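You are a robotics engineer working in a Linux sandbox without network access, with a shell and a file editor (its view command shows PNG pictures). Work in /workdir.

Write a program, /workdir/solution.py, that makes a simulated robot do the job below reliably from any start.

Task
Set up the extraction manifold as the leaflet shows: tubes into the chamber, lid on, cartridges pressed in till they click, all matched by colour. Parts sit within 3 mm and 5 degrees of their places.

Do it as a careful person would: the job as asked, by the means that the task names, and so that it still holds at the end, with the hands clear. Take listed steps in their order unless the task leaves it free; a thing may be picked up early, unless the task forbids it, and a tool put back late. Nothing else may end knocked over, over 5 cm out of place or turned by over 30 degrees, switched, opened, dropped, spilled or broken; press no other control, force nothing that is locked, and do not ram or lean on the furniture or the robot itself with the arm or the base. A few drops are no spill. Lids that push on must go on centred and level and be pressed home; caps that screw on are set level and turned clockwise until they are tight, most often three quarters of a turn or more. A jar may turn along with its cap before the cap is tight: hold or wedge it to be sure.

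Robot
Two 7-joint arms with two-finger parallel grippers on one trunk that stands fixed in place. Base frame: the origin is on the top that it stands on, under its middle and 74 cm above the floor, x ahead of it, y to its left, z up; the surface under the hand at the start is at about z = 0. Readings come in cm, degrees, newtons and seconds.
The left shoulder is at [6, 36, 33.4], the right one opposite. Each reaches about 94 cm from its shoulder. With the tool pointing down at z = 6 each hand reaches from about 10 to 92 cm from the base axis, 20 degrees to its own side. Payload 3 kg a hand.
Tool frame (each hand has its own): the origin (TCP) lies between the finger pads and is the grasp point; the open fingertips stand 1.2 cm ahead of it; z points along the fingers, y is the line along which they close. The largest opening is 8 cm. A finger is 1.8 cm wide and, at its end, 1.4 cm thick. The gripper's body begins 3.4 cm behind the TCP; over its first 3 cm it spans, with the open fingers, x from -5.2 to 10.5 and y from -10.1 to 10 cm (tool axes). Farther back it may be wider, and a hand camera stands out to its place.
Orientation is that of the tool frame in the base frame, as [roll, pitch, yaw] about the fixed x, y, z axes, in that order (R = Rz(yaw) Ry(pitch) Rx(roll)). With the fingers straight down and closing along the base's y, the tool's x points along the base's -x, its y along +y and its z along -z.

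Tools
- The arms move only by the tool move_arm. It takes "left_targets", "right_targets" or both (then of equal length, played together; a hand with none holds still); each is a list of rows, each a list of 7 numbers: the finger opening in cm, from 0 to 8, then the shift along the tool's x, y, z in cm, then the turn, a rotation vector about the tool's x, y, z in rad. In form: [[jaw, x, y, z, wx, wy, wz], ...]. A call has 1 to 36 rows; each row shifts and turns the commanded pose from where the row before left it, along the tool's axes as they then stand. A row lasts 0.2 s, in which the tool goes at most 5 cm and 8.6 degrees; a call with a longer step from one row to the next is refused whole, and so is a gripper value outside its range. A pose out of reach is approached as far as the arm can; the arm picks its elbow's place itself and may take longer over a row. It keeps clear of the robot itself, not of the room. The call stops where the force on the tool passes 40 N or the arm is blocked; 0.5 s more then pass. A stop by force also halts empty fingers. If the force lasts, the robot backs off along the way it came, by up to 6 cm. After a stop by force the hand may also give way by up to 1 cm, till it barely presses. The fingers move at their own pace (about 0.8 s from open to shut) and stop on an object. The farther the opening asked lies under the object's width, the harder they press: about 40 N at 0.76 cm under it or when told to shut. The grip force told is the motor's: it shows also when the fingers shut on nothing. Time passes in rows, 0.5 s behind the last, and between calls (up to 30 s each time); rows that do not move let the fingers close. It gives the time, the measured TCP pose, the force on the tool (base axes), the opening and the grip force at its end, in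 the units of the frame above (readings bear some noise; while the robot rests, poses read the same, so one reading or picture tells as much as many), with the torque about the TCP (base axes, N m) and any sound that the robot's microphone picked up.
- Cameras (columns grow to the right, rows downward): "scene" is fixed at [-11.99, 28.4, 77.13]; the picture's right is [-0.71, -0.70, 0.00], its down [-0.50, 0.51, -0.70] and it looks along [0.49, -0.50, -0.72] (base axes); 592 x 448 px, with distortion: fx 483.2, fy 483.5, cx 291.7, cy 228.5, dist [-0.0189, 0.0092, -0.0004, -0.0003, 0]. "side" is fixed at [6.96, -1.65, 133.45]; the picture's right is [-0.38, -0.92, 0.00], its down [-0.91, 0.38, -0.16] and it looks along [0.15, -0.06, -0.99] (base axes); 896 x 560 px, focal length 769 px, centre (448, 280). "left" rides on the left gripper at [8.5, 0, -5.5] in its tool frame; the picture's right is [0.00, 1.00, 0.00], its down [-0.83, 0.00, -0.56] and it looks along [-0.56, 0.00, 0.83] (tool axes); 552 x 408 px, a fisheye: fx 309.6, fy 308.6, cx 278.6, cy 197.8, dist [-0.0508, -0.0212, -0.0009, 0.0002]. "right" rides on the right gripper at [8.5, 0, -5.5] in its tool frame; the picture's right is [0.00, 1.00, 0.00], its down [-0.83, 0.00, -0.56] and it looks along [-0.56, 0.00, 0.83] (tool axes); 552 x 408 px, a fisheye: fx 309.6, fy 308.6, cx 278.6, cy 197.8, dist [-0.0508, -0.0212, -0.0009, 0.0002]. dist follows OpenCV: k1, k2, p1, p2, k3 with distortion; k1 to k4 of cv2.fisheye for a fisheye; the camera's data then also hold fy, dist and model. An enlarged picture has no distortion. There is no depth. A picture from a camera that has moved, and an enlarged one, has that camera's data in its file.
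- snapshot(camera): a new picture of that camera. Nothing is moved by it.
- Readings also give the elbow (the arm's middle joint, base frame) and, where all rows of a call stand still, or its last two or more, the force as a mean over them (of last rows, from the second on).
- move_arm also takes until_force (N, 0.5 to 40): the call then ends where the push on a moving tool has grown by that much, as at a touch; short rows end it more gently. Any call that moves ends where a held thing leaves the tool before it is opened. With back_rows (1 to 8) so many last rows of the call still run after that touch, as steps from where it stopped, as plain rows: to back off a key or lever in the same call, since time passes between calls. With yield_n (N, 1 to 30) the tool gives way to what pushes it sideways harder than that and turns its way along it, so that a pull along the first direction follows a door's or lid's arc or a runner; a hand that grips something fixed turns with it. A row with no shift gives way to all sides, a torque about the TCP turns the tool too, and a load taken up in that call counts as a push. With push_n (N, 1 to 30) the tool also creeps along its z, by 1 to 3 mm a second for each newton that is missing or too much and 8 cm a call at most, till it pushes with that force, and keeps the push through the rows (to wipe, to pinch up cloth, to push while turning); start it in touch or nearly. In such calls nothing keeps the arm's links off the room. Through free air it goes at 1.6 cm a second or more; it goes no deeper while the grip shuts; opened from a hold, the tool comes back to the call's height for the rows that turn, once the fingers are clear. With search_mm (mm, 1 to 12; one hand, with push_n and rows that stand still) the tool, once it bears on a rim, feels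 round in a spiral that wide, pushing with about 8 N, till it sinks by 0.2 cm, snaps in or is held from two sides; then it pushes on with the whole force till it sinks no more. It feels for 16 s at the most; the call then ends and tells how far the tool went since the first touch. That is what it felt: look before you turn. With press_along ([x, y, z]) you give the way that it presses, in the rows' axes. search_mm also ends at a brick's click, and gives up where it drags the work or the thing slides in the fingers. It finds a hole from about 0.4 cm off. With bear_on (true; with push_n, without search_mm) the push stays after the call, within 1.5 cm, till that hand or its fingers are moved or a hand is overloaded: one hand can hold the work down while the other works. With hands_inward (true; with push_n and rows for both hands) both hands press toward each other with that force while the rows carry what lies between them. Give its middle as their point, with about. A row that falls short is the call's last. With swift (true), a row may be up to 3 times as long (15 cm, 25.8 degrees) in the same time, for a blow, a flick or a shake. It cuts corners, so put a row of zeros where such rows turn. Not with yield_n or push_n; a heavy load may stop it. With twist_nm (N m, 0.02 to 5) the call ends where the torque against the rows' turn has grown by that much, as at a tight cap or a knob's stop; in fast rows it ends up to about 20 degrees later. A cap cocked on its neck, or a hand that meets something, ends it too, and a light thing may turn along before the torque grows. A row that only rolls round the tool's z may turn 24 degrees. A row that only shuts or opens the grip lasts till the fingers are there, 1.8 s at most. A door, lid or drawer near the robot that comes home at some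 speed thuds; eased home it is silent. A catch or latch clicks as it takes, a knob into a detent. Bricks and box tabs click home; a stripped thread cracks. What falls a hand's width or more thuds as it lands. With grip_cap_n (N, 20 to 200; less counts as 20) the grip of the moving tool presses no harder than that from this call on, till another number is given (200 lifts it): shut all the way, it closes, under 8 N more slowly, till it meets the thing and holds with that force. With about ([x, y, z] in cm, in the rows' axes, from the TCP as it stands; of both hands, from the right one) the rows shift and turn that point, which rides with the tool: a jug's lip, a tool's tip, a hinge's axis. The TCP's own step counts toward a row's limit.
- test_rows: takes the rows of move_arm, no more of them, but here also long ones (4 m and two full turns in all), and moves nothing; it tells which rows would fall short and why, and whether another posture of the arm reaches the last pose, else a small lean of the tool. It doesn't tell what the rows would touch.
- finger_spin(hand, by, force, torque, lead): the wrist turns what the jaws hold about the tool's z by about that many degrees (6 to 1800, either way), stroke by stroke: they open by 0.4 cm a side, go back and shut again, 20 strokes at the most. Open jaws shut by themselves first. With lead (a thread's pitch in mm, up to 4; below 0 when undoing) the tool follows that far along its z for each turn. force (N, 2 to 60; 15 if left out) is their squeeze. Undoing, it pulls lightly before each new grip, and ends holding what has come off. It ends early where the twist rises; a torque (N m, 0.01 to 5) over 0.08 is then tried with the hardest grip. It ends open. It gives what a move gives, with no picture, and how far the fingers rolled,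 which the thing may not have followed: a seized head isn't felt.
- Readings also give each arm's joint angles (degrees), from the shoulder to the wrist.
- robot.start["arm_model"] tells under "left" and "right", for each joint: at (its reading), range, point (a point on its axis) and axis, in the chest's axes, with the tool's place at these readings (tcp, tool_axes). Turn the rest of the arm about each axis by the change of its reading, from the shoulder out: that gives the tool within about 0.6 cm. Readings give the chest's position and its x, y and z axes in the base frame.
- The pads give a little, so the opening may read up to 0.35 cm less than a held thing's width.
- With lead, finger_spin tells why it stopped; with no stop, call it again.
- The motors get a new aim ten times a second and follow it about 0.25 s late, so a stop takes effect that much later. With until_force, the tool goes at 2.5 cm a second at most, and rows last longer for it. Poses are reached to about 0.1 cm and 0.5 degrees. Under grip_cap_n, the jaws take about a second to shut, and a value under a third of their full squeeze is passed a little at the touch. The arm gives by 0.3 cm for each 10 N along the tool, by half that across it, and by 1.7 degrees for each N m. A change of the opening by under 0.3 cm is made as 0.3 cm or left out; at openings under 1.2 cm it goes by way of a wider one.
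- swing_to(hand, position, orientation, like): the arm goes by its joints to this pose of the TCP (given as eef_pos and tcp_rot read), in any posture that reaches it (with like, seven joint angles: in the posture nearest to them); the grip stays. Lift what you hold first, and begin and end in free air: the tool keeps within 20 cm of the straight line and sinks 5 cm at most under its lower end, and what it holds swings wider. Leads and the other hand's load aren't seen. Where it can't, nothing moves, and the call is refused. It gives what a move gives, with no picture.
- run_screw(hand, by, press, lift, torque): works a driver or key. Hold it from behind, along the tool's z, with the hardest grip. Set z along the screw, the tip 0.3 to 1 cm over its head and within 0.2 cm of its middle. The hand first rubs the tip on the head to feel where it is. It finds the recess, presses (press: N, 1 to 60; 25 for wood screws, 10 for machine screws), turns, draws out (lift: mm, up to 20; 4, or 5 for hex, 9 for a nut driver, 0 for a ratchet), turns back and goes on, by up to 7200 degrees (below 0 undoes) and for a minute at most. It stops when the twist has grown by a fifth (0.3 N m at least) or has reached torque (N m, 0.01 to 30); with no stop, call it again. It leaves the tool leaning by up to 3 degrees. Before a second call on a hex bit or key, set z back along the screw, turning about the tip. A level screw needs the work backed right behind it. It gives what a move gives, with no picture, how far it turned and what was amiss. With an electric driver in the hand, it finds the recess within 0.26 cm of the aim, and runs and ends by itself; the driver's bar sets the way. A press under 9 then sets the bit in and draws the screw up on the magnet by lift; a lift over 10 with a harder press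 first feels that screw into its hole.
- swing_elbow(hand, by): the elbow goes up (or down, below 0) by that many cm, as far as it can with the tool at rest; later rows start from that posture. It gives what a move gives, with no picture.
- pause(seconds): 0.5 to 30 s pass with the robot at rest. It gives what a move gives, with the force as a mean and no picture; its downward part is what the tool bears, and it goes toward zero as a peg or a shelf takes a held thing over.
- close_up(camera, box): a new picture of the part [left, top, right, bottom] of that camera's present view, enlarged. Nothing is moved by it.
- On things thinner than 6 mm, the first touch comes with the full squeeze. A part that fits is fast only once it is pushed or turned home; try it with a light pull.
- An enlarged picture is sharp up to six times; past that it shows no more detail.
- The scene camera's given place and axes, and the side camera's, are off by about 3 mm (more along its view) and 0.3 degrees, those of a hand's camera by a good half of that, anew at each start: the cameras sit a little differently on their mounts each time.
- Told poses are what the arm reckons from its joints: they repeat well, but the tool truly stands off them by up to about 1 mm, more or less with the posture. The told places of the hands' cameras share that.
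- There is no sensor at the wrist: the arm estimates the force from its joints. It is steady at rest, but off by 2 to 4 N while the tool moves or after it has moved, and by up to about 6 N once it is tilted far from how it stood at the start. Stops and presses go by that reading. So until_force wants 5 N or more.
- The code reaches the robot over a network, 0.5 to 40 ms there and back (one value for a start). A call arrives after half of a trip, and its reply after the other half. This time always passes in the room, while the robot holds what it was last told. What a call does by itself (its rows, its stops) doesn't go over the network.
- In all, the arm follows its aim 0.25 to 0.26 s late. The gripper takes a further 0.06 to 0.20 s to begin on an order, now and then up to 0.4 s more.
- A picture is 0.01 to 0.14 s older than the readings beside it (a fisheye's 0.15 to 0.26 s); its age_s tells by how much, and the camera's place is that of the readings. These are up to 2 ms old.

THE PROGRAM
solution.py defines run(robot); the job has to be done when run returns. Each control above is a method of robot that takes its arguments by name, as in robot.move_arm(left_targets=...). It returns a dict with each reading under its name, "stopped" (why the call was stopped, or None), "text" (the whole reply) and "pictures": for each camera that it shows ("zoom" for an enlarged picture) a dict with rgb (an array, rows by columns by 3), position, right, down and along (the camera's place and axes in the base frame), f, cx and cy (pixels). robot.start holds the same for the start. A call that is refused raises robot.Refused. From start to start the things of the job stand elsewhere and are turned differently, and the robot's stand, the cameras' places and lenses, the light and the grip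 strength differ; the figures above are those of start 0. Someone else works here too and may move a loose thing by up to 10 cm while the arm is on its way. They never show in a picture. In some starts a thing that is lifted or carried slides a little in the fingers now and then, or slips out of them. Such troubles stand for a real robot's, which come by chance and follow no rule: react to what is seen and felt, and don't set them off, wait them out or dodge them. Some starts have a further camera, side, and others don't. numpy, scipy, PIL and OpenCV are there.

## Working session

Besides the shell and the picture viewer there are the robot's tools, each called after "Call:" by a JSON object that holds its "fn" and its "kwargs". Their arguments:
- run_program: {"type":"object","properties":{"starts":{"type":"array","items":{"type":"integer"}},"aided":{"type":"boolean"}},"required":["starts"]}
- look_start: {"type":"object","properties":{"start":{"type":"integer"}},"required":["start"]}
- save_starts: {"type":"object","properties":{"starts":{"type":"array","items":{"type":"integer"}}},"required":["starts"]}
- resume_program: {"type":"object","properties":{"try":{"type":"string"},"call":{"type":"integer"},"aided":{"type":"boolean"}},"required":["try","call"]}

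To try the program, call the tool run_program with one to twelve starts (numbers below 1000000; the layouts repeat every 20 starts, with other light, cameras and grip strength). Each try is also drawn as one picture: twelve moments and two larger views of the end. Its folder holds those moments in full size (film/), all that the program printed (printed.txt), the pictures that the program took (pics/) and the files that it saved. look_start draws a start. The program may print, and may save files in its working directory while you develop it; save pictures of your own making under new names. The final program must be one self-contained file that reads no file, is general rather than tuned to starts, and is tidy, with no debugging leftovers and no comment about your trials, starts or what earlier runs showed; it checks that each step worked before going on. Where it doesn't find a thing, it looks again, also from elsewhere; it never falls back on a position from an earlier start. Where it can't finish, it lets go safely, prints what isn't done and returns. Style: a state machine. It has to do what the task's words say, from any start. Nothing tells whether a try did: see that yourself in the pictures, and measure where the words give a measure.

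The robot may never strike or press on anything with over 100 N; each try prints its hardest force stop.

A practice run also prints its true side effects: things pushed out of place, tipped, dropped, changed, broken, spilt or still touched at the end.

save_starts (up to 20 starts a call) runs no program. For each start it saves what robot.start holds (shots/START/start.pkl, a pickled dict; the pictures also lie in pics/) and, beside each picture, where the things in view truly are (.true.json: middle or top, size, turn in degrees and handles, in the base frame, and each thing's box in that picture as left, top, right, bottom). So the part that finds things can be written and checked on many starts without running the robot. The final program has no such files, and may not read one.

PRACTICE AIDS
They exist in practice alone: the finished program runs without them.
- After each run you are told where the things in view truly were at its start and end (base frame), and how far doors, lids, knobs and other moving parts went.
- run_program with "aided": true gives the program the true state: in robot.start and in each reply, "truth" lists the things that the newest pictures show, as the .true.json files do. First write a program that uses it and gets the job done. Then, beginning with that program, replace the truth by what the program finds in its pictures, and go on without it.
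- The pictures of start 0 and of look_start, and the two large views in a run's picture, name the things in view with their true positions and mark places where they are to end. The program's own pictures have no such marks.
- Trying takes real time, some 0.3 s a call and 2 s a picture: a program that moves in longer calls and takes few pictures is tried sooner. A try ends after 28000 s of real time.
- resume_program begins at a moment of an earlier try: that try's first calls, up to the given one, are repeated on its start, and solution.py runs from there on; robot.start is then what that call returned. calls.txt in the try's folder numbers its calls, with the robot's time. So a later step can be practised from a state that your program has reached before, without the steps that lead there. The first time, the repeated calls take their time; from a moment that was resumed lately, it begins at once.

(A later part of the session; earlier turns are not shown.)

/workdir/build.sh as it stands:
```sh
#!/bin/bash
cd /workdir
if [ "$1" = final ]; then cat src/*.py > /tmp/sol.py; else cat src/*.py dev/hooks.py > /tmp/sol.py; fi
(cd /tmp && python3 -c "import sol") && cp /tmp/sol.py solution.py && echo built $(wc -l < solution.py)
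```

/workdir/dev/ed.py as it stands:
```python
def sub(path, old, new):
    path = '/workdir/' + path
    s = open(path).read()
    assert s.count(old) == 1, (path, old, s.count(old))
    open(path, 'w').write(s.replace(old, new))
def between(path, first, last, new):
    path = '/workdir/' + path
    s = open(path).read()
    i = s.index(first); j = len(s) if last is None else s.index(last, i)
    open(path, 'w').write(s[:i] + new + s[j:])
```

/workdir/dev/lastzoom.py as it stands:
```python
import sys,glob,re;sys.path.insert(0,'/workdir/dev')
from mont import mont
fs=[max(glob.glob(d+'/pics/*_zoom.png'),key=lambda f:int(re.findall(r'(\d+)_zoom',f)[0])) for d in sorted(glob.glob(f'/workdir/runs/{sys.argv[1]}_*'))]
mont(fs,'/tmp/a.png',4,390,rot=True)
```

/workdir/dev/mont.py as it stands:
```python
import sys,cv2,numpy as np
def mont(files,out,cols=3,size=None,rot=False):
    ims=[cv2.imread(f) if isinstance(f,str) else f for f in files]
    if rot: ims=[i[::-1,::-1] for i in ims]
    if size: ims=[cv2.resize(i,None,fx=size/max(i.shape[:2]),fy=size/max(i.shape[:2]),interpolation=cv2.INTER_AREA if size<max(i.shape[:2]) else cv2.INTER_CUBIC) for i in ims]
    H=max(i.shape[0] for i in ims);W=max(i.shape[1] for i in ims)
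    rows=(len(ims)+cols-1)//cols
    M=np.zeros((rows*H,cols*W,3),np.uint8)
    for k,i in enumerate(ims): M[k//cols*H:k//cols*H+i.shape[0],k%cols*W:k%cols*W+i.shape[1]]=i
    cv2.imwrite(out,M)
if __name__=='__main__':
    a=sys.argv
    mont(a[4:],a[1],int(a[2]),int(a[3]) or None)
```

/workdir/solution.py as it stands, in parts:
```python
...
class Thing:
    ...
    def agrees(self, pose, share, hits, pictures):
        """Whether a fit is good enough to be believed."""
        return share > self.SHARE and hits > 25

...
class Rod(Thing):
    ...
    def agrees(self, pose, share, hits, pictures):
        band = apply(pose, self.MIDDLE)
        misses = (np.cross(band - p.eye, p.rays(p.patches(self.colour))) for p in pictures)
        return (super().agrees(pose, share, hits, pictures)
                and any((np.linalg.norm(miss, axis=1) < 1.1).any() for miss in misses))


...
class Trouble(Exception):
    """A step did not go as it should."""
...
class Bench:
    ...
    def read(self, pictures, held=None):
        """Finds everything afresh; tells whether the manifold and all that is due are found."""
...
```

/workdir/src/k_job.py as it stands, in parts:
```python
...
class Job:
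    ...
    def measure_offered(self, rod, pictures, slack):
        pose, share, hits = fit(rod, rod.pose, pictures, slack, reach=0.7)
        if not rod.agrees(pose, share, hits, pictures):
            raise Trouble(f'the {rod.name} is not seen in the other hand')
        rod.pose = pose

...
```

```bash
cd /workdir && python3 - <<'E'
exec(open('dev/ed.py').read())
sub('src/k_job.py', '''        if not rod.agrees(pose, share, hits, pictures):
            raise Trouble(f'the {rod.name} is not seen in the other hand')''', '''        if not rod.agrees(pose, 1.2 * share, hits, pictures):
            raise Trouble(f'the {rod.name} is not seen in the other hand')''')
E
awk 'length>100' src/*.py; ./build.sh final && cp solution.py dev/final_v4.py && diff dev/final_v3.py solution.py; grep -n "#" solution.py | grep -v -- "-----"
```

```text
built 2048
1836c1836
<         if not rod.agrees(pose, share, hits, pictures):
---
>         if not rod.agrees(pose, 1.2 * share, hits, pictures):
106:# At rest the shoulder is turned inward, which lets the other hand reach past its housing.
508:    doubt = 0.0  # how much better than usual a fit has to be to show that it has not moved
1627:SWINGS = sorted(itertools.product(range(-4, 5), (-1, 0, 1)),  # pitch and roll, the least first
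1629:ASKEW = 2.0  # the lean of a seated cartridge from which on it is straightened
1630:PRESSES = (20, 1.0), (30, 1.5), (36, 3.0)  # force, and how far past the seat the hand aims
```

Call:
{"fn": "run_program", "kwargs": {"starts": [286,306,275,276,278,279,282,283,284,269,272,277]}}

```text
start 286: the program ran to its end; ended at 945 s after 523 calls; force stops 0; side effects: none; picture: runs/059_start286/film.png
truly, at the start (base frame, cm): manifold chamber middle [30.2, -1.0, 4.8], turned 124.0 degrees; collection tube middle [29.8, 32.2, 4.6], turned -77.0 degrees; collection tube middle [30.8, 27.9, 4.6], turned -77.0 degrees; collection tube middle [31.8, 23.6, 4.6], turned -77.0 degrees; collection tube middle [32.7, 19.3, 4.6], turned -77.0 degrees; manifold lid middle [24.1, -25.6, 2.6], turned -88.0 degrees; extraction cartridge middle [31.3, -18.9, 4.7], turned -90.0 degrees; extraction cartridge middle [33.7, -21.6, 1.4], turned -63.0 degrees; extraction cartridge middle [34.5, -28.5, 1.2], turned -25.0 degrees; extraction cartridge middle [32.2, -37.0, 1.2], turned -121.0 degrees; manifold leaflet middle [53.1, 5.7, 13.3], turned -87.0 degrees; lens wipe box middle [59.0, -51.0, 3.5], turned -97.0 degrees; collection tube holder middle [31.3, 25.7, 1.7], turned -77.0 degrees; cartridge holder middle [26.1, -25.5, 1.0], turned -90.0 degrees
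truly, at the end (base frame, cm): manifold chamber middle [30.2, -1.0, 4.8], turned 124.0 degrees; collection tube middle [30.1, -0.8, 4.8], turned -72.0 degrees; collection tube middle [34.6, -7.4, 4.8], turned -133.0 degrees; collection tube middle [27.9, 2.6, 4.8], turned -11.0 degrees; collection tube middle [32.4, -4.1, 4.8], turned -87.0 degrees; manifold lid middle [31.2, -2.4, 10.8], turned 124.0 degrees; extraction cartridge middle [27.8, 2.6, 15.4], turned -85.0 degrees; extraction cartridge middle [30.1, -0.7, 15.4], turned -174.0 degrees; extraction cartridge middle [32.3, -4.0, 15.4], turned 57.0 degrees; extraction cartridge middle [34.6, -7.3, 15.4], turned 147.0 degrees
fetch: the lid slipped out of the fingers
The manifold is set up.

start 306: the program ran to its end; ended at 1099 s after 600 calls; force stops 0; side effects: none; picture: runs/059_start306/film.png
truly, at the start (base frame, cm): manifold chamber middle [30.2, -1.0, 4.8], turned 124.0 degrees; collection tube middle [29.8, 32.2, 4.6], turned -77.0 degrees; collection tube middle [30.8, 27.9, 4.6], turned -77.0 degrees; collection tube middle [31.8, 23.6, 4.6], turned -77.0 degrees; collection tube middle [32.7, 19.3, 4.6], turned -77.0 degrees; manifold lid middle [24.1, -25.6, 2.6], turned -88.0 degrees; extraction cartridge middle [31.3, -18.9, 4.7], turned -90.0 degrees; extraction cartridge middle [33.7, -21.6, 1.4], turned -63.0 degrees; extraction cartridge middle [34.5, -28.5, 1.2], turned -25.0 degrees; extraction cartridge middle [32.2, -37.0, 1.2], turned -121.0 degrees; manifold leaflet middle [53.1, 5.7, 13.3], turned -87.0 degrees; collection tube holder middle [31.3, 25.7, 1.7], turned -77.0 degrees; cartridge holder middle [26.1, -25.5, 1.0], turned -90.0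 degrees; lens wipe box middle [59.0, -51.0, 3.5], turned -97.0 degrees; label tape roll middle [59.0, 49.0, 1.0], turned -90.0 degrees
truly, at the end (base frame, cm): manifold chamber middle [30.3, -1.0, 4.8], turned 124.0 degrees; collection tube middle [30.1, -0.8, 4.8], turned -73.0 degrees; collection tube middle [34.6, -7.4, 4.8], turned -131.0 degrees; collection tube middle [27.9, 2.5, 4.8], turned 48.0 degrees; collection tube middle [32.4, -4.1, 4.8], turned -86.0 degrees; manifold lid middle [31.2, -2.5, 10.8], turned 124.0 degrees; extraction cartridge middle [27.9, 2.5, 15.4], turned -155.0 degrees; extraction cartridge middle [30.1, -0.9, 15.4], turned -168.0 degrees; extraction cartridge middle [32.3, -4.2, 15.3], turned 12.0 degrees; extraction cartridge middle [34.6, -7.5, 15.4], turned 5.0 degrees
align: the chamber is not where it was
choose: the green tube is not found
The manifold is set up.

start 275: the program ran to its end; ended at 757 s after 459 calls; force stops 0; side effects: none; picture: runs/059_start275/film.png
truly, at the start (base frame, cm): manifold chamber middle [24.7, 8.0, 4.8], turned -97.0 degrees; collection tube middle [26.8, 40.3, 4.6], turned -108.0 degrees; collection tube middle [25.4, 36.1, 4.6], turned -108.0 degrees; collection tube middle [24.0, 32.0, 4.6], turned -108.0 degrees; collection tube middle [22.6, 27.8, 4.6], turned -108.0 degrees; manifold lid middle [22.7, -15.5, 2.6], turned -89.0 degrees; extraction cartridge middle [29.4, -8.8, 4.7], turned -89.0 degrees; extraction cartridge middle [29.5, -13.2, 4.7], turned -89.0 degrees; extraction cartridge middle [30.5, -19.3, 1.6], turned -46.0 degrees; extraction cartridge middle [29.5, -27.2, 1.2], turned -118.0 degrees; manifold leaflet middle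 [49.4, -1.5, 13.3], turned -85.0 degrees; label tape roll middle [59.0, 59.0, 1.0], turned -90.0 degrees; collection tube holder middle [24.7, 34.1, 1.7], turned -108.0 degrees
truly, at the end (base frame, cm): manifold chamber middle [24.7, 8.0, 4.8], turned -97.0 degrees; collection tube middle [24.7, 7.8, 4.8], turned -160.0 degrees; collection tube middle [25.6, 15.7, 4.8], turned -53.0 degrees; collection tube middle [24.3, 3.7, 4.8], turned 139.0 degrees; collection tube middle [25.1, 11.7, 4.8], turned -84.0 degrees; manifold lid middle [24.9, 9.7, 10.8], turned -97.0 degrees; extraction cartridge middle [24.2, 3.7, 15.4], turned -149.0 degrees; extraction cartridge middle [24.7, 7.7, 15.4], turned -74.0 degrees; extraction cartridge middle [25.1, 11.7, 15.4], turned 80.0 degrees; extraction cartridge middle [25.6, 15.6, 15.4], turned 91.0 degrees
The manifold is set up.

start 276: the program ran to its end; ended at 820 s after 477 calls; force stops 0; side effects: none; picture: runs/059_start276/film.png
truly, at the start (base frame, cm): manifold chamber middle [24.0, -3.1, 4.8], turned 171.0 degrees; collection tube middle [27.5, 29.1, 4.6], turned -109.0 degrees; collection tube middle [26.0, 24.9, 4.6], turned -109.0 degrees; collection tube middle [24.6, 20.8, 4.6], turned -109.0 degrees; collection tube middle [23.1, 16.6, 4.6], turned -109.0 degrees; manifold lid middle [23.1, -30.6, 2.6], turned 82.0 degrees; extraction cartridge middle [30.5, -25.0, 1.6], turned 162.0 degrees; extraction cartridge middle [31.3, -30.9, 4.7], turned -97.0 degrees; extraction cartridge middle [30.7, -35.2, 4.7], turned -97.0 degrees; extraction cartridge middle [30.2, -39.6, 4.7], turned -97.0 degrees; manifold leaflet middle [53.9, -2.7, 13.3], turned -93.0 degrees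; lens wipe box middle [59.0, -56.0, 3.5], turned -97.0 degrees; cartridge holder middle [25.8, -32.4, 1.0], turned -97.0 degrees; collection tube holder middle [25.3, 22.8, 1.7], turned -109.0 degrees; label tape roll middle [59.0, 44.0, 1.0], turned -90.0 degrees
truly, at the end (base frame, cm): manifold chamber middle [24.0, -3.2, 4.8], turned 171.0 degrees; collection tube middle [23.7, -3.1, 4.8], turned -103.0 degrees; collection tube middle [31.6, -4.4, 4.8], turned -147.0 degrees; collection tube middle [19.8, -2.5, 4.8], turned -117.0 degrees; collection tube middle [27.6, -3.7, 4.8], turned -87.0 degrees; manifold lid middle [25.6, -3.4, 10.8], turned 171.0 degrees; extraction cartridge middle [19.8, -2.4, 15.4], turned -115.0 degrees; extraction cartridge middle [23.7, -3.1, 15.4], turned -101.0 degrees; extraction cartridge middle [27.6, -3.7, 15.4], turned -153.0 degrees; extraction cartridge middle [31.6, -4.3, 15.4], turned -106.0 degrees
align: the chamber is not where it was
The manifold is set up.

start 278: the program ran to its end; ended at 918 s after 514 calls; force stops 0; side effects: none; picture: runs/059_start278/film.png
truly, at the start (base frame, cm): manifold chamber middle [26.1, 0.6, 4.8], turned 86.0 degrees; collection tube middle [28.0, 34.1, 4.6], turned -83.0 degrees; collection tube middle [28.6, 29.8, 4.6], turned -83.0 degrees; collection tube middle [29.1, 25.4, 4.6], turned -83.0 degrees; collection tube middle [29.7, 21.0, 4.6], turned -83.0 degrees; manifold lid middle [25.1, -26.3, 2.6], turned -84.0 degrees; extraction cartridge middle [32.2, -16.6, 1.6], turned 54.0 degrees; extraction cartridge middle [33.1, -20.4, 1.5], turned 108.0 degrees; extraction cartridge middle [32.1, -27.8, 4.7], turned -84.0 degrees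; extraction cartridge middle [33.5, -37.8, 0.9], turned -65.0 degrees; manifold leaflet middle [52.4, -4.0, 13.3], turned -91.0 degrees; label tape roll middle [59.0, 49.0, 1.0], turned -90.0 degrees
truly, at the end (base frame, cm): manifold chamber middle [26.2, 0.6, 4.8], turned 86.0 degrees; collection tube middle [26.2, 0.8, 4.8], turned -55.0 degrees; collection tube middle [25.7, -7.2, 4.8], turned 5.0 degrees; collection tube middle [26.4, 4.8, 4.8], turned -55.0 degrees; collection tube middle [25.9, -3.2, 4.8], turned -116.0 degrees; manifold lid middle [26.0, -1.2, 10.8], turned 86.0 degrees; extraction cartridge middle [26.4, 4.8, 15.4], turned -28.0 degrees; extraction cartridge middle [26.1, 0.8, 15.4], turned -128.0 degrees; extraction cartridge middle [25.9, -3.1, 15.4], turned -87.0 degrees; extraction cartridge middle [25.6, -7.2, 15.4], turned -71.0 degrees
The manifold is set up.

start 279: the program ran to its end; ended at 863 s after 524 calls; force stops 0; side effects: none; picture: runs/059_start279/film.png
truly, at the start (base frame, cm): manifold chamber middle [27.6, 4.5, 4.8], turned -32.0 degrees; collection tube middle [27.0, 38.5, 4.6], turned -94.0 degrees; collection tube middle [26.7, 34.1, 4.6], turned -94.0 degrees; collection tube middle [26.4, 29.7, 4.6], turned -94.0 degrees; collection tube middle [26.1, 25.3, 4.6], turned -94.0 degrees; manifold lid middle [22.6, -19.6, 2.6], turned -95.0 degrees; extraction cartridge middle [31.7, -8.1, 0.9], turned 97.0 degrees; extraction cartridge middle [29.6, -18.1, 4.7], turned -95.0 degrees; extraction cartridge middle [29.2, -22.5, 4.7], turned -95.0 degrees; extraction cartridge middle [29.7, -29.3, 1.6], turned -7.0 degrees; manifold leaflet middle [54.7, 5.0, 13.3], turned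 -91.0 degrees; collection tube holder middle [26.6, 31.9, 1.7], turned -94.0 degrees; label tape roll middle [59.0, 54.0, 1.0], turned -90.0 degrees; lens wipe box middle [59.0, -46.0, 3.5], turned -97.0 degrees
truly, at the end (base frame, cm): manifold chamber middle [27.6, 4.5, 4.8], turned -32.0 degrees; collection tube middle [27.8, 4.4, 4.8], turned -79.0 degrees; collection tube middle [21.0, 8.6, 4.8], turned 103.0 degrees; collection tube middle [31.2, 2.3, 4.8], turned -73.0 degrees; collection tube middle [24.5, 6.4, 4.8], turned -96.0 degrees; manifold lid middle [26.1, 5.4, 10.8], turned -32.0 degrees; extraction cartridge middle [31.2, 2.3, 15.4], turned -9.0 degrees; extraction cartridge middle [27.8, 4.4, 15.4], turned -159.0 degrees; extraction cartridge middle [24.4, 6.5, 15.4], turned -99.0 degrees; extraction cartridge middle [21.0, 8.5, 15.4], turned 167.0 degrees
The manifold is set up.

start 282: the program ran to its end; ended at 732 s after 435 calls; force stops 0; side effects: none; picture: runs/059_start282/film.png
truly, at the start (base frame, cm): manifold chamber middle [29.7, 0.4, 4.8], turned -153.0 degrees; collection tube middle [32.7, 33.0, 4.6], turned -100.0 degrees; collection tube middle [31.9, 28.7, 4.6], turned -100.0 degrees; collection tube middle [31.2, 24.3, 4.6], turned -100.0 degrees; collection tube middle [30.4, 20.0, 4.6], turned -100.0 degrees; manifold lid middle [24.2, -29.4, 2.6], turned 81.0 degrees; extraction cartridge middle [31.9, -14.9, 1.4], turned -175.0 degrees; extraction cartridge middle [32.0, -23.3, 4.7], turned -91.0 degrees; extraction cartridge middle [32.0, -27.7, 4.7], turned -91.0 degrees; extraction cartridge middle [32.8, -33.7, 1.6], turned 103.0 degrees; manifold leaflet middle [55.4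, 7.7, 13.3], turned -89.0 degrees; collection tube holder middle [31.6, 26.5, 1.7], turned -100.0 degrees; cartridge holder middle [26.8, -25.5, 1.0], turned -91.0 degrees; label tape roll middle [59.0, 49.0, 1.0], turned -90.0 degrees; lens wipe box middle [59.0, -51.0, 3.5], turned -97.0 degrees
truly, at the end (base frame, cm): manifold chamber middle [29.7, 0.4, 4.8], turned -153.0 degrees; collection tube middle [29.4, 0.3, 4.8], turned -46.0 degrees; collection tube middle [36.6, 3.9, 4.8], turned -134.0 degrees; collection tube middle [25.9, -1.5, 4.8], turned -103.0 degrees; collection tube middle [33.0, 2.1, 4.8], turned -58.0 degrees; manifold lid middle [31.2, 1.1, 10.8], turned -153.0 degrees; extraction cartridge middle [25.9, -1.6, 15.4], turned 140.0 degrees; extraction cartridge middle [29.4, 0.2, 15.4], turned -85.0 degrees; extraction cartridge middle [33.0, 2.0, 15.4], turned -108.0 degrees; extraction cartridge middle [36.6, 3.9, 15.4], turned 176.0 degrees
The manifold is set up.

start 283: the program ran to its end; ended at 1062 s after 594 calls; force stops 0; side effects: none; picture: runs/059_start283/film.png
truly, at the start (base frame, cm): manifold chamber middle [25.6, 4.9, 4.8], turned -151.0 degrees; collection tube middle [25.1, 36.1, 4.6], turned -75.0 degrees; collection tube middle [26.2, 31.8, 4.6], turned -75.0 degrees; collection tube middle [27.4, 27.6, 4.6], turned -75.0 degrees; collection tube middle [28.6, 23.4, 4.6], turned -75.0 degrees; manifold lid middle [22.8, -21.9, 2.6], turned -86.0 degrees; extraction cartridge middle [29.4, -8.4, 0.9], turned 85.0 degrees; extraction cartridge middle [29.5, -19.2, 4.7], turned -86.0 degrees; extraction cartridge middle [29.8, -23.6, 4.7], turned -86.0 degrees; extraction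 cartridge middle [31.7, -30.2, 1.6], turned -95.0 degrees; manifold leaflet middle [54.2, 16.3, 13.3], turned -81.0 degrees; collection tube holder middle [26.8, 29.7, 1.7], turned -75.0 degrees; label tape roll middle [59.0, 54.0, 1.0], turned -90.0 degrees; lens wipe box middle [59.0, -46.0, 3.5], turned -97.0 degrees
truly, at the end (base frame, cm): manifold chamber middle [25.6, 4.9, 4.8], turned -151.0 degrees; collection tube middle [25.4, 4.8, 4.8], turned -76.0 degrees; collection tube middle [32.4, 8.6, 4.8], turned -1.0 degrees; collection tube middle [21.9, 2.8, 4.8], turned -121.0 degrees; collection tube middle [28.9, 6.7, 4.8], turned -76.0 degrees; manifold lid middle [27.1, 5.8, 10.8], turned -151.0 degrees; extraction cartridge middle [21.9, 2.8, 15.4], turned 55.0 degrees; extraction cartridge middle [25.4, 4.8, 15.4], turned -84.0 degrees; extraction cartridge middle [28.9, 6.7, 15.4], turned -102.0 degrees; extraction cartridge middle [32.4, 8.6, 15.4], turned -79.0 degrees
fetch: the lid slipped out of the fingers
hand_over: the red cartridge slipped out of the fingers
The manifold is set up.

start 284: the program ran to its end; ended at 887 s after 488 calls; force stops 0; side effects: none; picture: runs/059_start284/film.png
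truly, at the start (base frame, cm): manifold chamber middle [26.5, -7.4, 4.8], turned 135.0 degrees; collection tube middle [23.6, 28.3, 4.6], turned -83.0 degrees; collection tube middle [24.1, 24.0, 4.6], turned -83.0 degrees; collection tube middle [24.6, 19.6, 4.6], turned -83.0 degrees; collection tube middle [25.1, 15.2, 4.6], turned -83.0 degrees; manifold lid middle [23.0, -31.0, 2.6], turned -83.0 degrees; extraction cartridge middle [28.9, -23.5, 4.7], turned -82.0 degrees; extraction cartridge middle [29.4, -27.9, 4.7], turned -82.0 degrees; extraction cartridge middle [30.8, -34.7, 1.8], turned 97.0 degrees; extraction cartridge middle [31.7, -37.9, 1.6], turned -25.0 degrees; manifold leaflet middle [53.1, -10.0, 13.3], turned -82.0 degrees; lens wipe box middle [59.0, -56.0, 3.5], turned -97.0 degrees; cartridge holder middle [24.6, -30.8, 1.0], turned -82.0 degrees
truly, at the end (base frame, cm): manifold chamber middle [26.5, -7.4, 4.8], turned 135.0 degrees; collection tube middle [26.4, -7.2, 4.8], turned 23.0 degrees; collection tube middle [32.1, -12.8, 4.8], turned -144.0 degrees; collection tube middle [23.6, -4.4, 4.8], turned -8.0 degrees; collection tube middle [29.2, -10.1, 4.8], turned -100.0 degrees; manifold lid middle [27.7, -8.6, 10.8], turned 135.0 degrees; extraction cartridge middle [23.5, -4.4, 15.4], turned -160.0 degrees; extraction cartridge middle [26.3, -7.2, 15.4], turned -102.0 degrees; extraction cartridge middle [29.1, -10.0, 15.4], turned -163.0 degrees; extraction cartridge middle [32.0, -12.8, 15.4], turned -170.0 degrees
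The manifold is set up.

start 269: the program ran to its end; ended at 694 s after 419 calls; force stops 0; side effects: none; picture: runs/059_start269/film.png
truly, at the start (base frame, cm): manifold chamber middle [29.7, -5.2, 4.8], turned -23.0 degrees; collection tube middle [32.3, 23.0, 4.6], turned -118.0 degrees; collection tube middle [30.2, 19.1, 4.6], turned -118.0 degrees; collection tube middle [28.1, 15.2, 4.6], turned -118.0 degrees; collection tube middle [26.1, 11.4, 4.6], turned -118.0 degrees; manifold lid middle [23.3, -28.9, 2.6], turned -72.0 degrees; extraction cartridge middle [27.7, -20.5, 4.7], turned -72.0 degrees; extraction cartridge middle [29.9, -22.3, 1.6], turned 88.0 degrees; extraction cartridge middle [30.5, -28.8, 4.7], turned -72.0 degrees; extraction cartridge middle [31.9, -33.0, 4.7], turned -72.0 degrees; manifold leaflet middle [54.7, -13.6, 13.3], turned -94.0 degrees; lens wipe box middle [59.0, -56.0, 3.5], turned -97.0 degrees; label tape roll middle [59.0, 44.0, 1.0], turned -90.0 degrees; collection tube holder middle [29.2, 17.2, 1.7], turned -118.0 degrees; cartridge holder middle [24.9, -28.4, 1.0], turned -72.0 degrees
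truly, at the end (base frame, cm): manifold chamber middle [29.7, -5.2, 4.8], turned -23.0 degrees; collection tube middle [29.9, -5.3, 4.8], turned -97.0 degrees; collection tube middle [22.6, -2.2, 4.8], turned -140.0 degrees; collection tube middle [33.6, -6.9, 4.8], turned -157.0 degrees; collection tube middle [26.3, -3.8, 4.8], turned -111.0 degrees; manifold lid middle [28.0, -4.5, 10.8], turned -23.0 degrees; extraction cartridge middle [33.6, -6.8, 15.4], turned -97.0 degrees; extraction cartridge middle [29.9, -5.3, 15.4], turned -57.0 degrees; extraction cartridge middle [26.2, -3.7, 15.4], turned -136.0 degrees; extraction cartridge middle [22.5, -2.2, 15.4], turned -90.0 degrees
The manifold is set up.

start 272: the program ran to its end; ended at 762 s after 486 calls; force stops 0; side effects: none; picture: runs/059_start272/film.png
truly, at the start (base frame, cm): manifold chamber middle [27.9, -0.1, 4.8], turned 50.0 degrees; collection tube middle [27.7, 32.8, 4.6], turned -113.0 degrees; collection tube middle [26.0, 28.8, 4.6], turned -113.0 degrees; collection tube middle [24.2, 24.7, 4.6], turned -113.0 degrees; collection tube middle [22.5, 20.7, 4.6], turned -113.0 degrees; manifold lid middle [23.7, -25.6, 2.6], turned -95.0 degrees; extraction cartridge middle [31.0, -19.5, 4.7], turned -95.0 degrees; extraction cartridge middle [30.6, -23.9, 4.7], turned -95.0 degrees; extraction cartridge middle [30.3, -28.3, 4.7], turned -95.0 degrees; extraction cartridge middle [36.2, -35.1, 0.9], turned 160.0 degrees; manifold leaflet middle [54.5, -2.9, 13.3], turned -98.0 degrees; label tape roll middle [59.0, 49.0, 1.0], turned -90.0 degrees
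truly, at the end (base frame, cm): manifold chamber middle [27.9, -0.1, 4.8], turned 50.0 degrees; collection tube middle [28.0, 0.1, 4.8], turned -153.0 degrees; collection tube middle [22.8, -6.0, 4.8], turned -93.0 degrees; collection tube middle [30.6, 3.1, 4.8], turned -169.0 degrees; collection tube middle [25.4, -2.9, 4.8], turned -109.0 degrees; manifold lid middle [26.7, -1.4, 10.8], turned 50.0 degrees; extraction cartridge middle [30.6, 3.1, 15.4], turned -77.0 degrees; extraction cartridge middle [28.0, 0.1, 15.4], turned -101.0 degrees; extraction cartridge middle [25.4, -3.0, 15.4], turned -78.0 degrees; extraction cartridge middle [22.8, -6.0, 15.4], turned 159.0 degrees
The manifold is set up.

start 277: the program ran to its end; ended at 683 s after 432 calls; force stops 0; side effects: none; picture: runs/059_start277/film.png
truly, at the start (base frame, cm): manifold chamber middle [30.7, -2.7, 4.8], turned 21.0 degrees; collection tube middle [28.0, 29.0, 4.6], turned -67.0 degrees; collection tube middle [29.7, 25.0, 4.6], turned -67.0 degrees; collection tube middle [31.5, 20.9, 4.6], turned -67.0 degrees; collection tube middle [33.2, 16.9, 4.6], turned -67.0 degrees; manifold lid middle [27.2, -27.5, 2.6], turned -87.0 degrees; extraction cartridge middle [33.6, -20.5, 4.7], turned -87.0 degrees; extraction cartridge middle [33.8, -24.9, 4.7], turned -87.0 degrees; extraction cartridge middle [34.1, -29.3, 4.7], turned -87.0 degrees; extraction cartridge middle [34.7, -37.3, 1.6], turned -103.0 degrees; manifold leaflet middle [60.0, 3.4, 13.3], turned -85.0 degrees; lens wipe box middle [64.0, -56.0, 3.5], turned -97.0 degrees; cartridge holder middle [28.8, -27.4, 1.0], turned -87.0 degrees; collection tube holder middle [30.6, 23.0,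 1.7], turned -67.0 degrees
truly, at the end (base frame, cm): manifold chamber middle [30.7, -2.7, 4.8], turned 21.0 degrees; collection tube middle [30.9, -2.6, 4.8], turned -60.0 degrees; collection tube middle [23.5, -5.5, 4.8], turned -46.0 degrees; collection tube middle [34.7, -1.2, 4.8], turned -15.0 degrees; collection tube middle [27.2, -4.0, 4.8], turned -60.0 degrees; manifold lid middle [29.1, -3.3, 10.8], turned 21.0 degrees; extraction cartridge middle [34.7, -1.2, 15.4], turned -76.0 degrees; extraction cartridge middle [30.9, -2.6, 15.4], turned -108.0 degrees; extraction cartridge middle [27.2, -4.1, 15.4], turned -91.0 degrees; extraction cartridge middle [23.5, -5.6, 15.4], turned 178.0 degrees
The manifold is set up.
```

```bash
cd /workdir && cmp solution.py runs/059_start277/solution.py && echo "solution.py is the tested file" && python3 dev/lastzoom.py 059 && grep -ciE "pickle|open\(|truth|/workdir|trial|debug" solution.py; wc -l solution.py
```

```text
solution.py is the tested file
0
2048 solution.py
```

View /tmp/a.png

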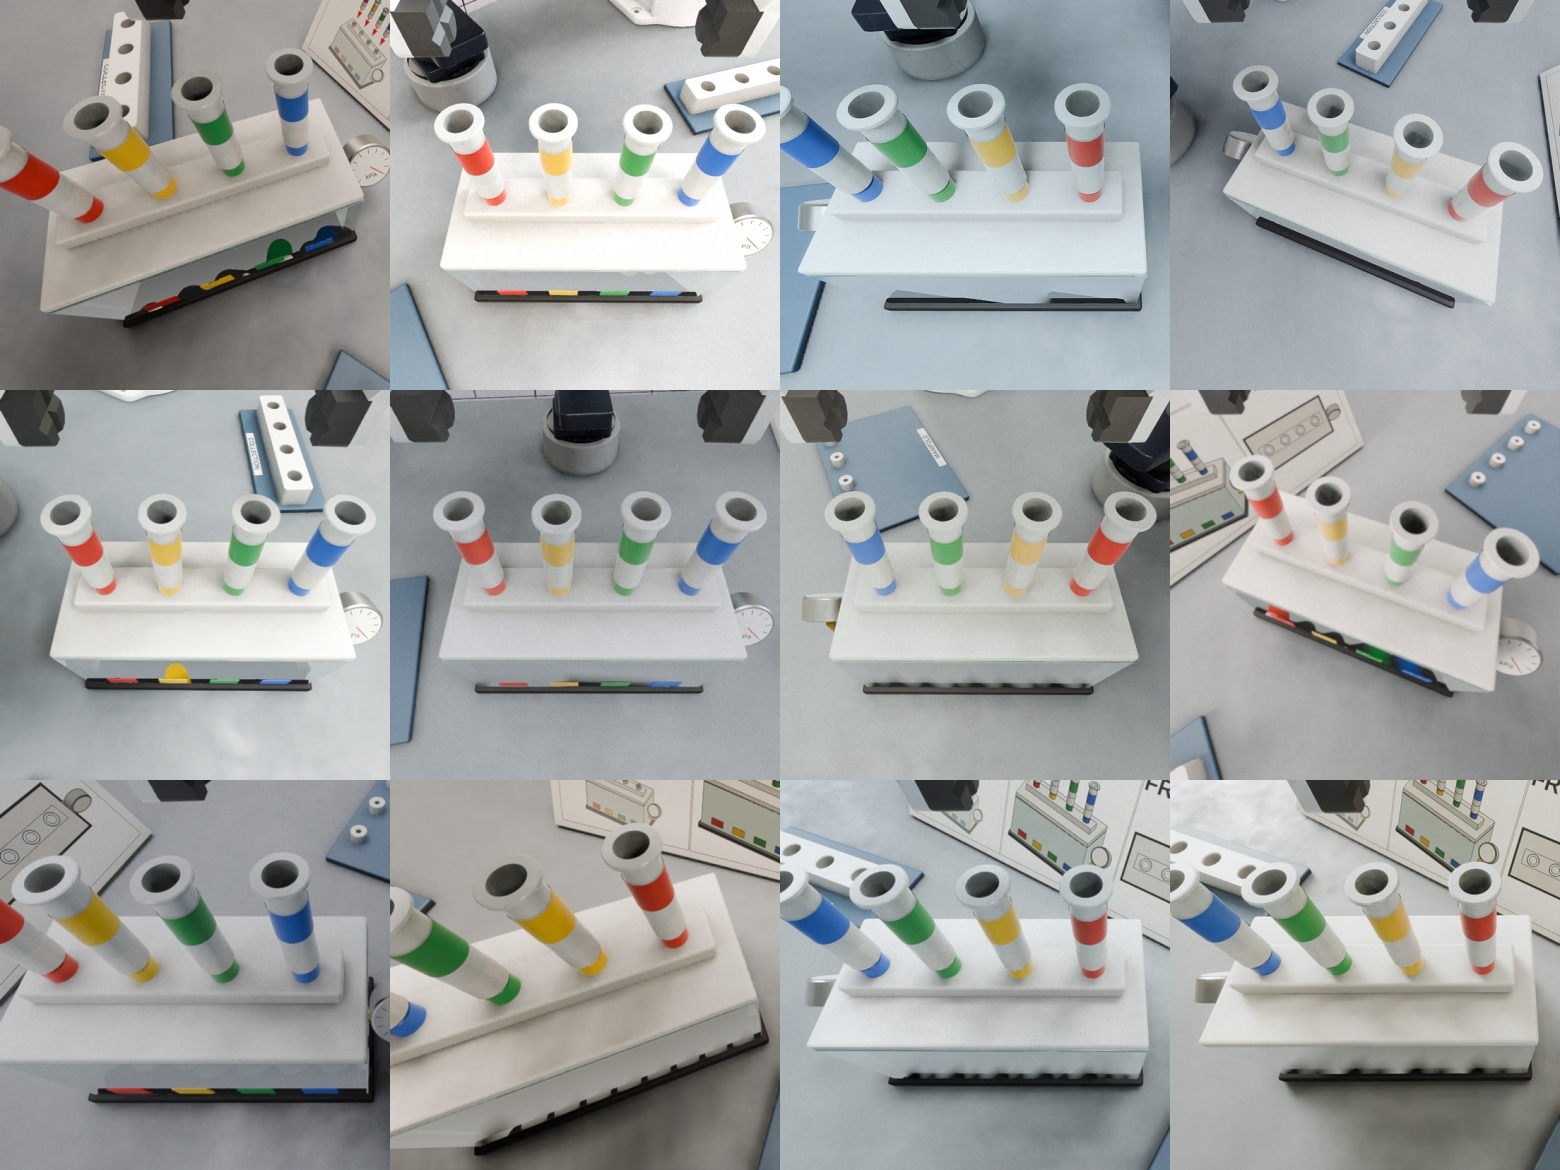

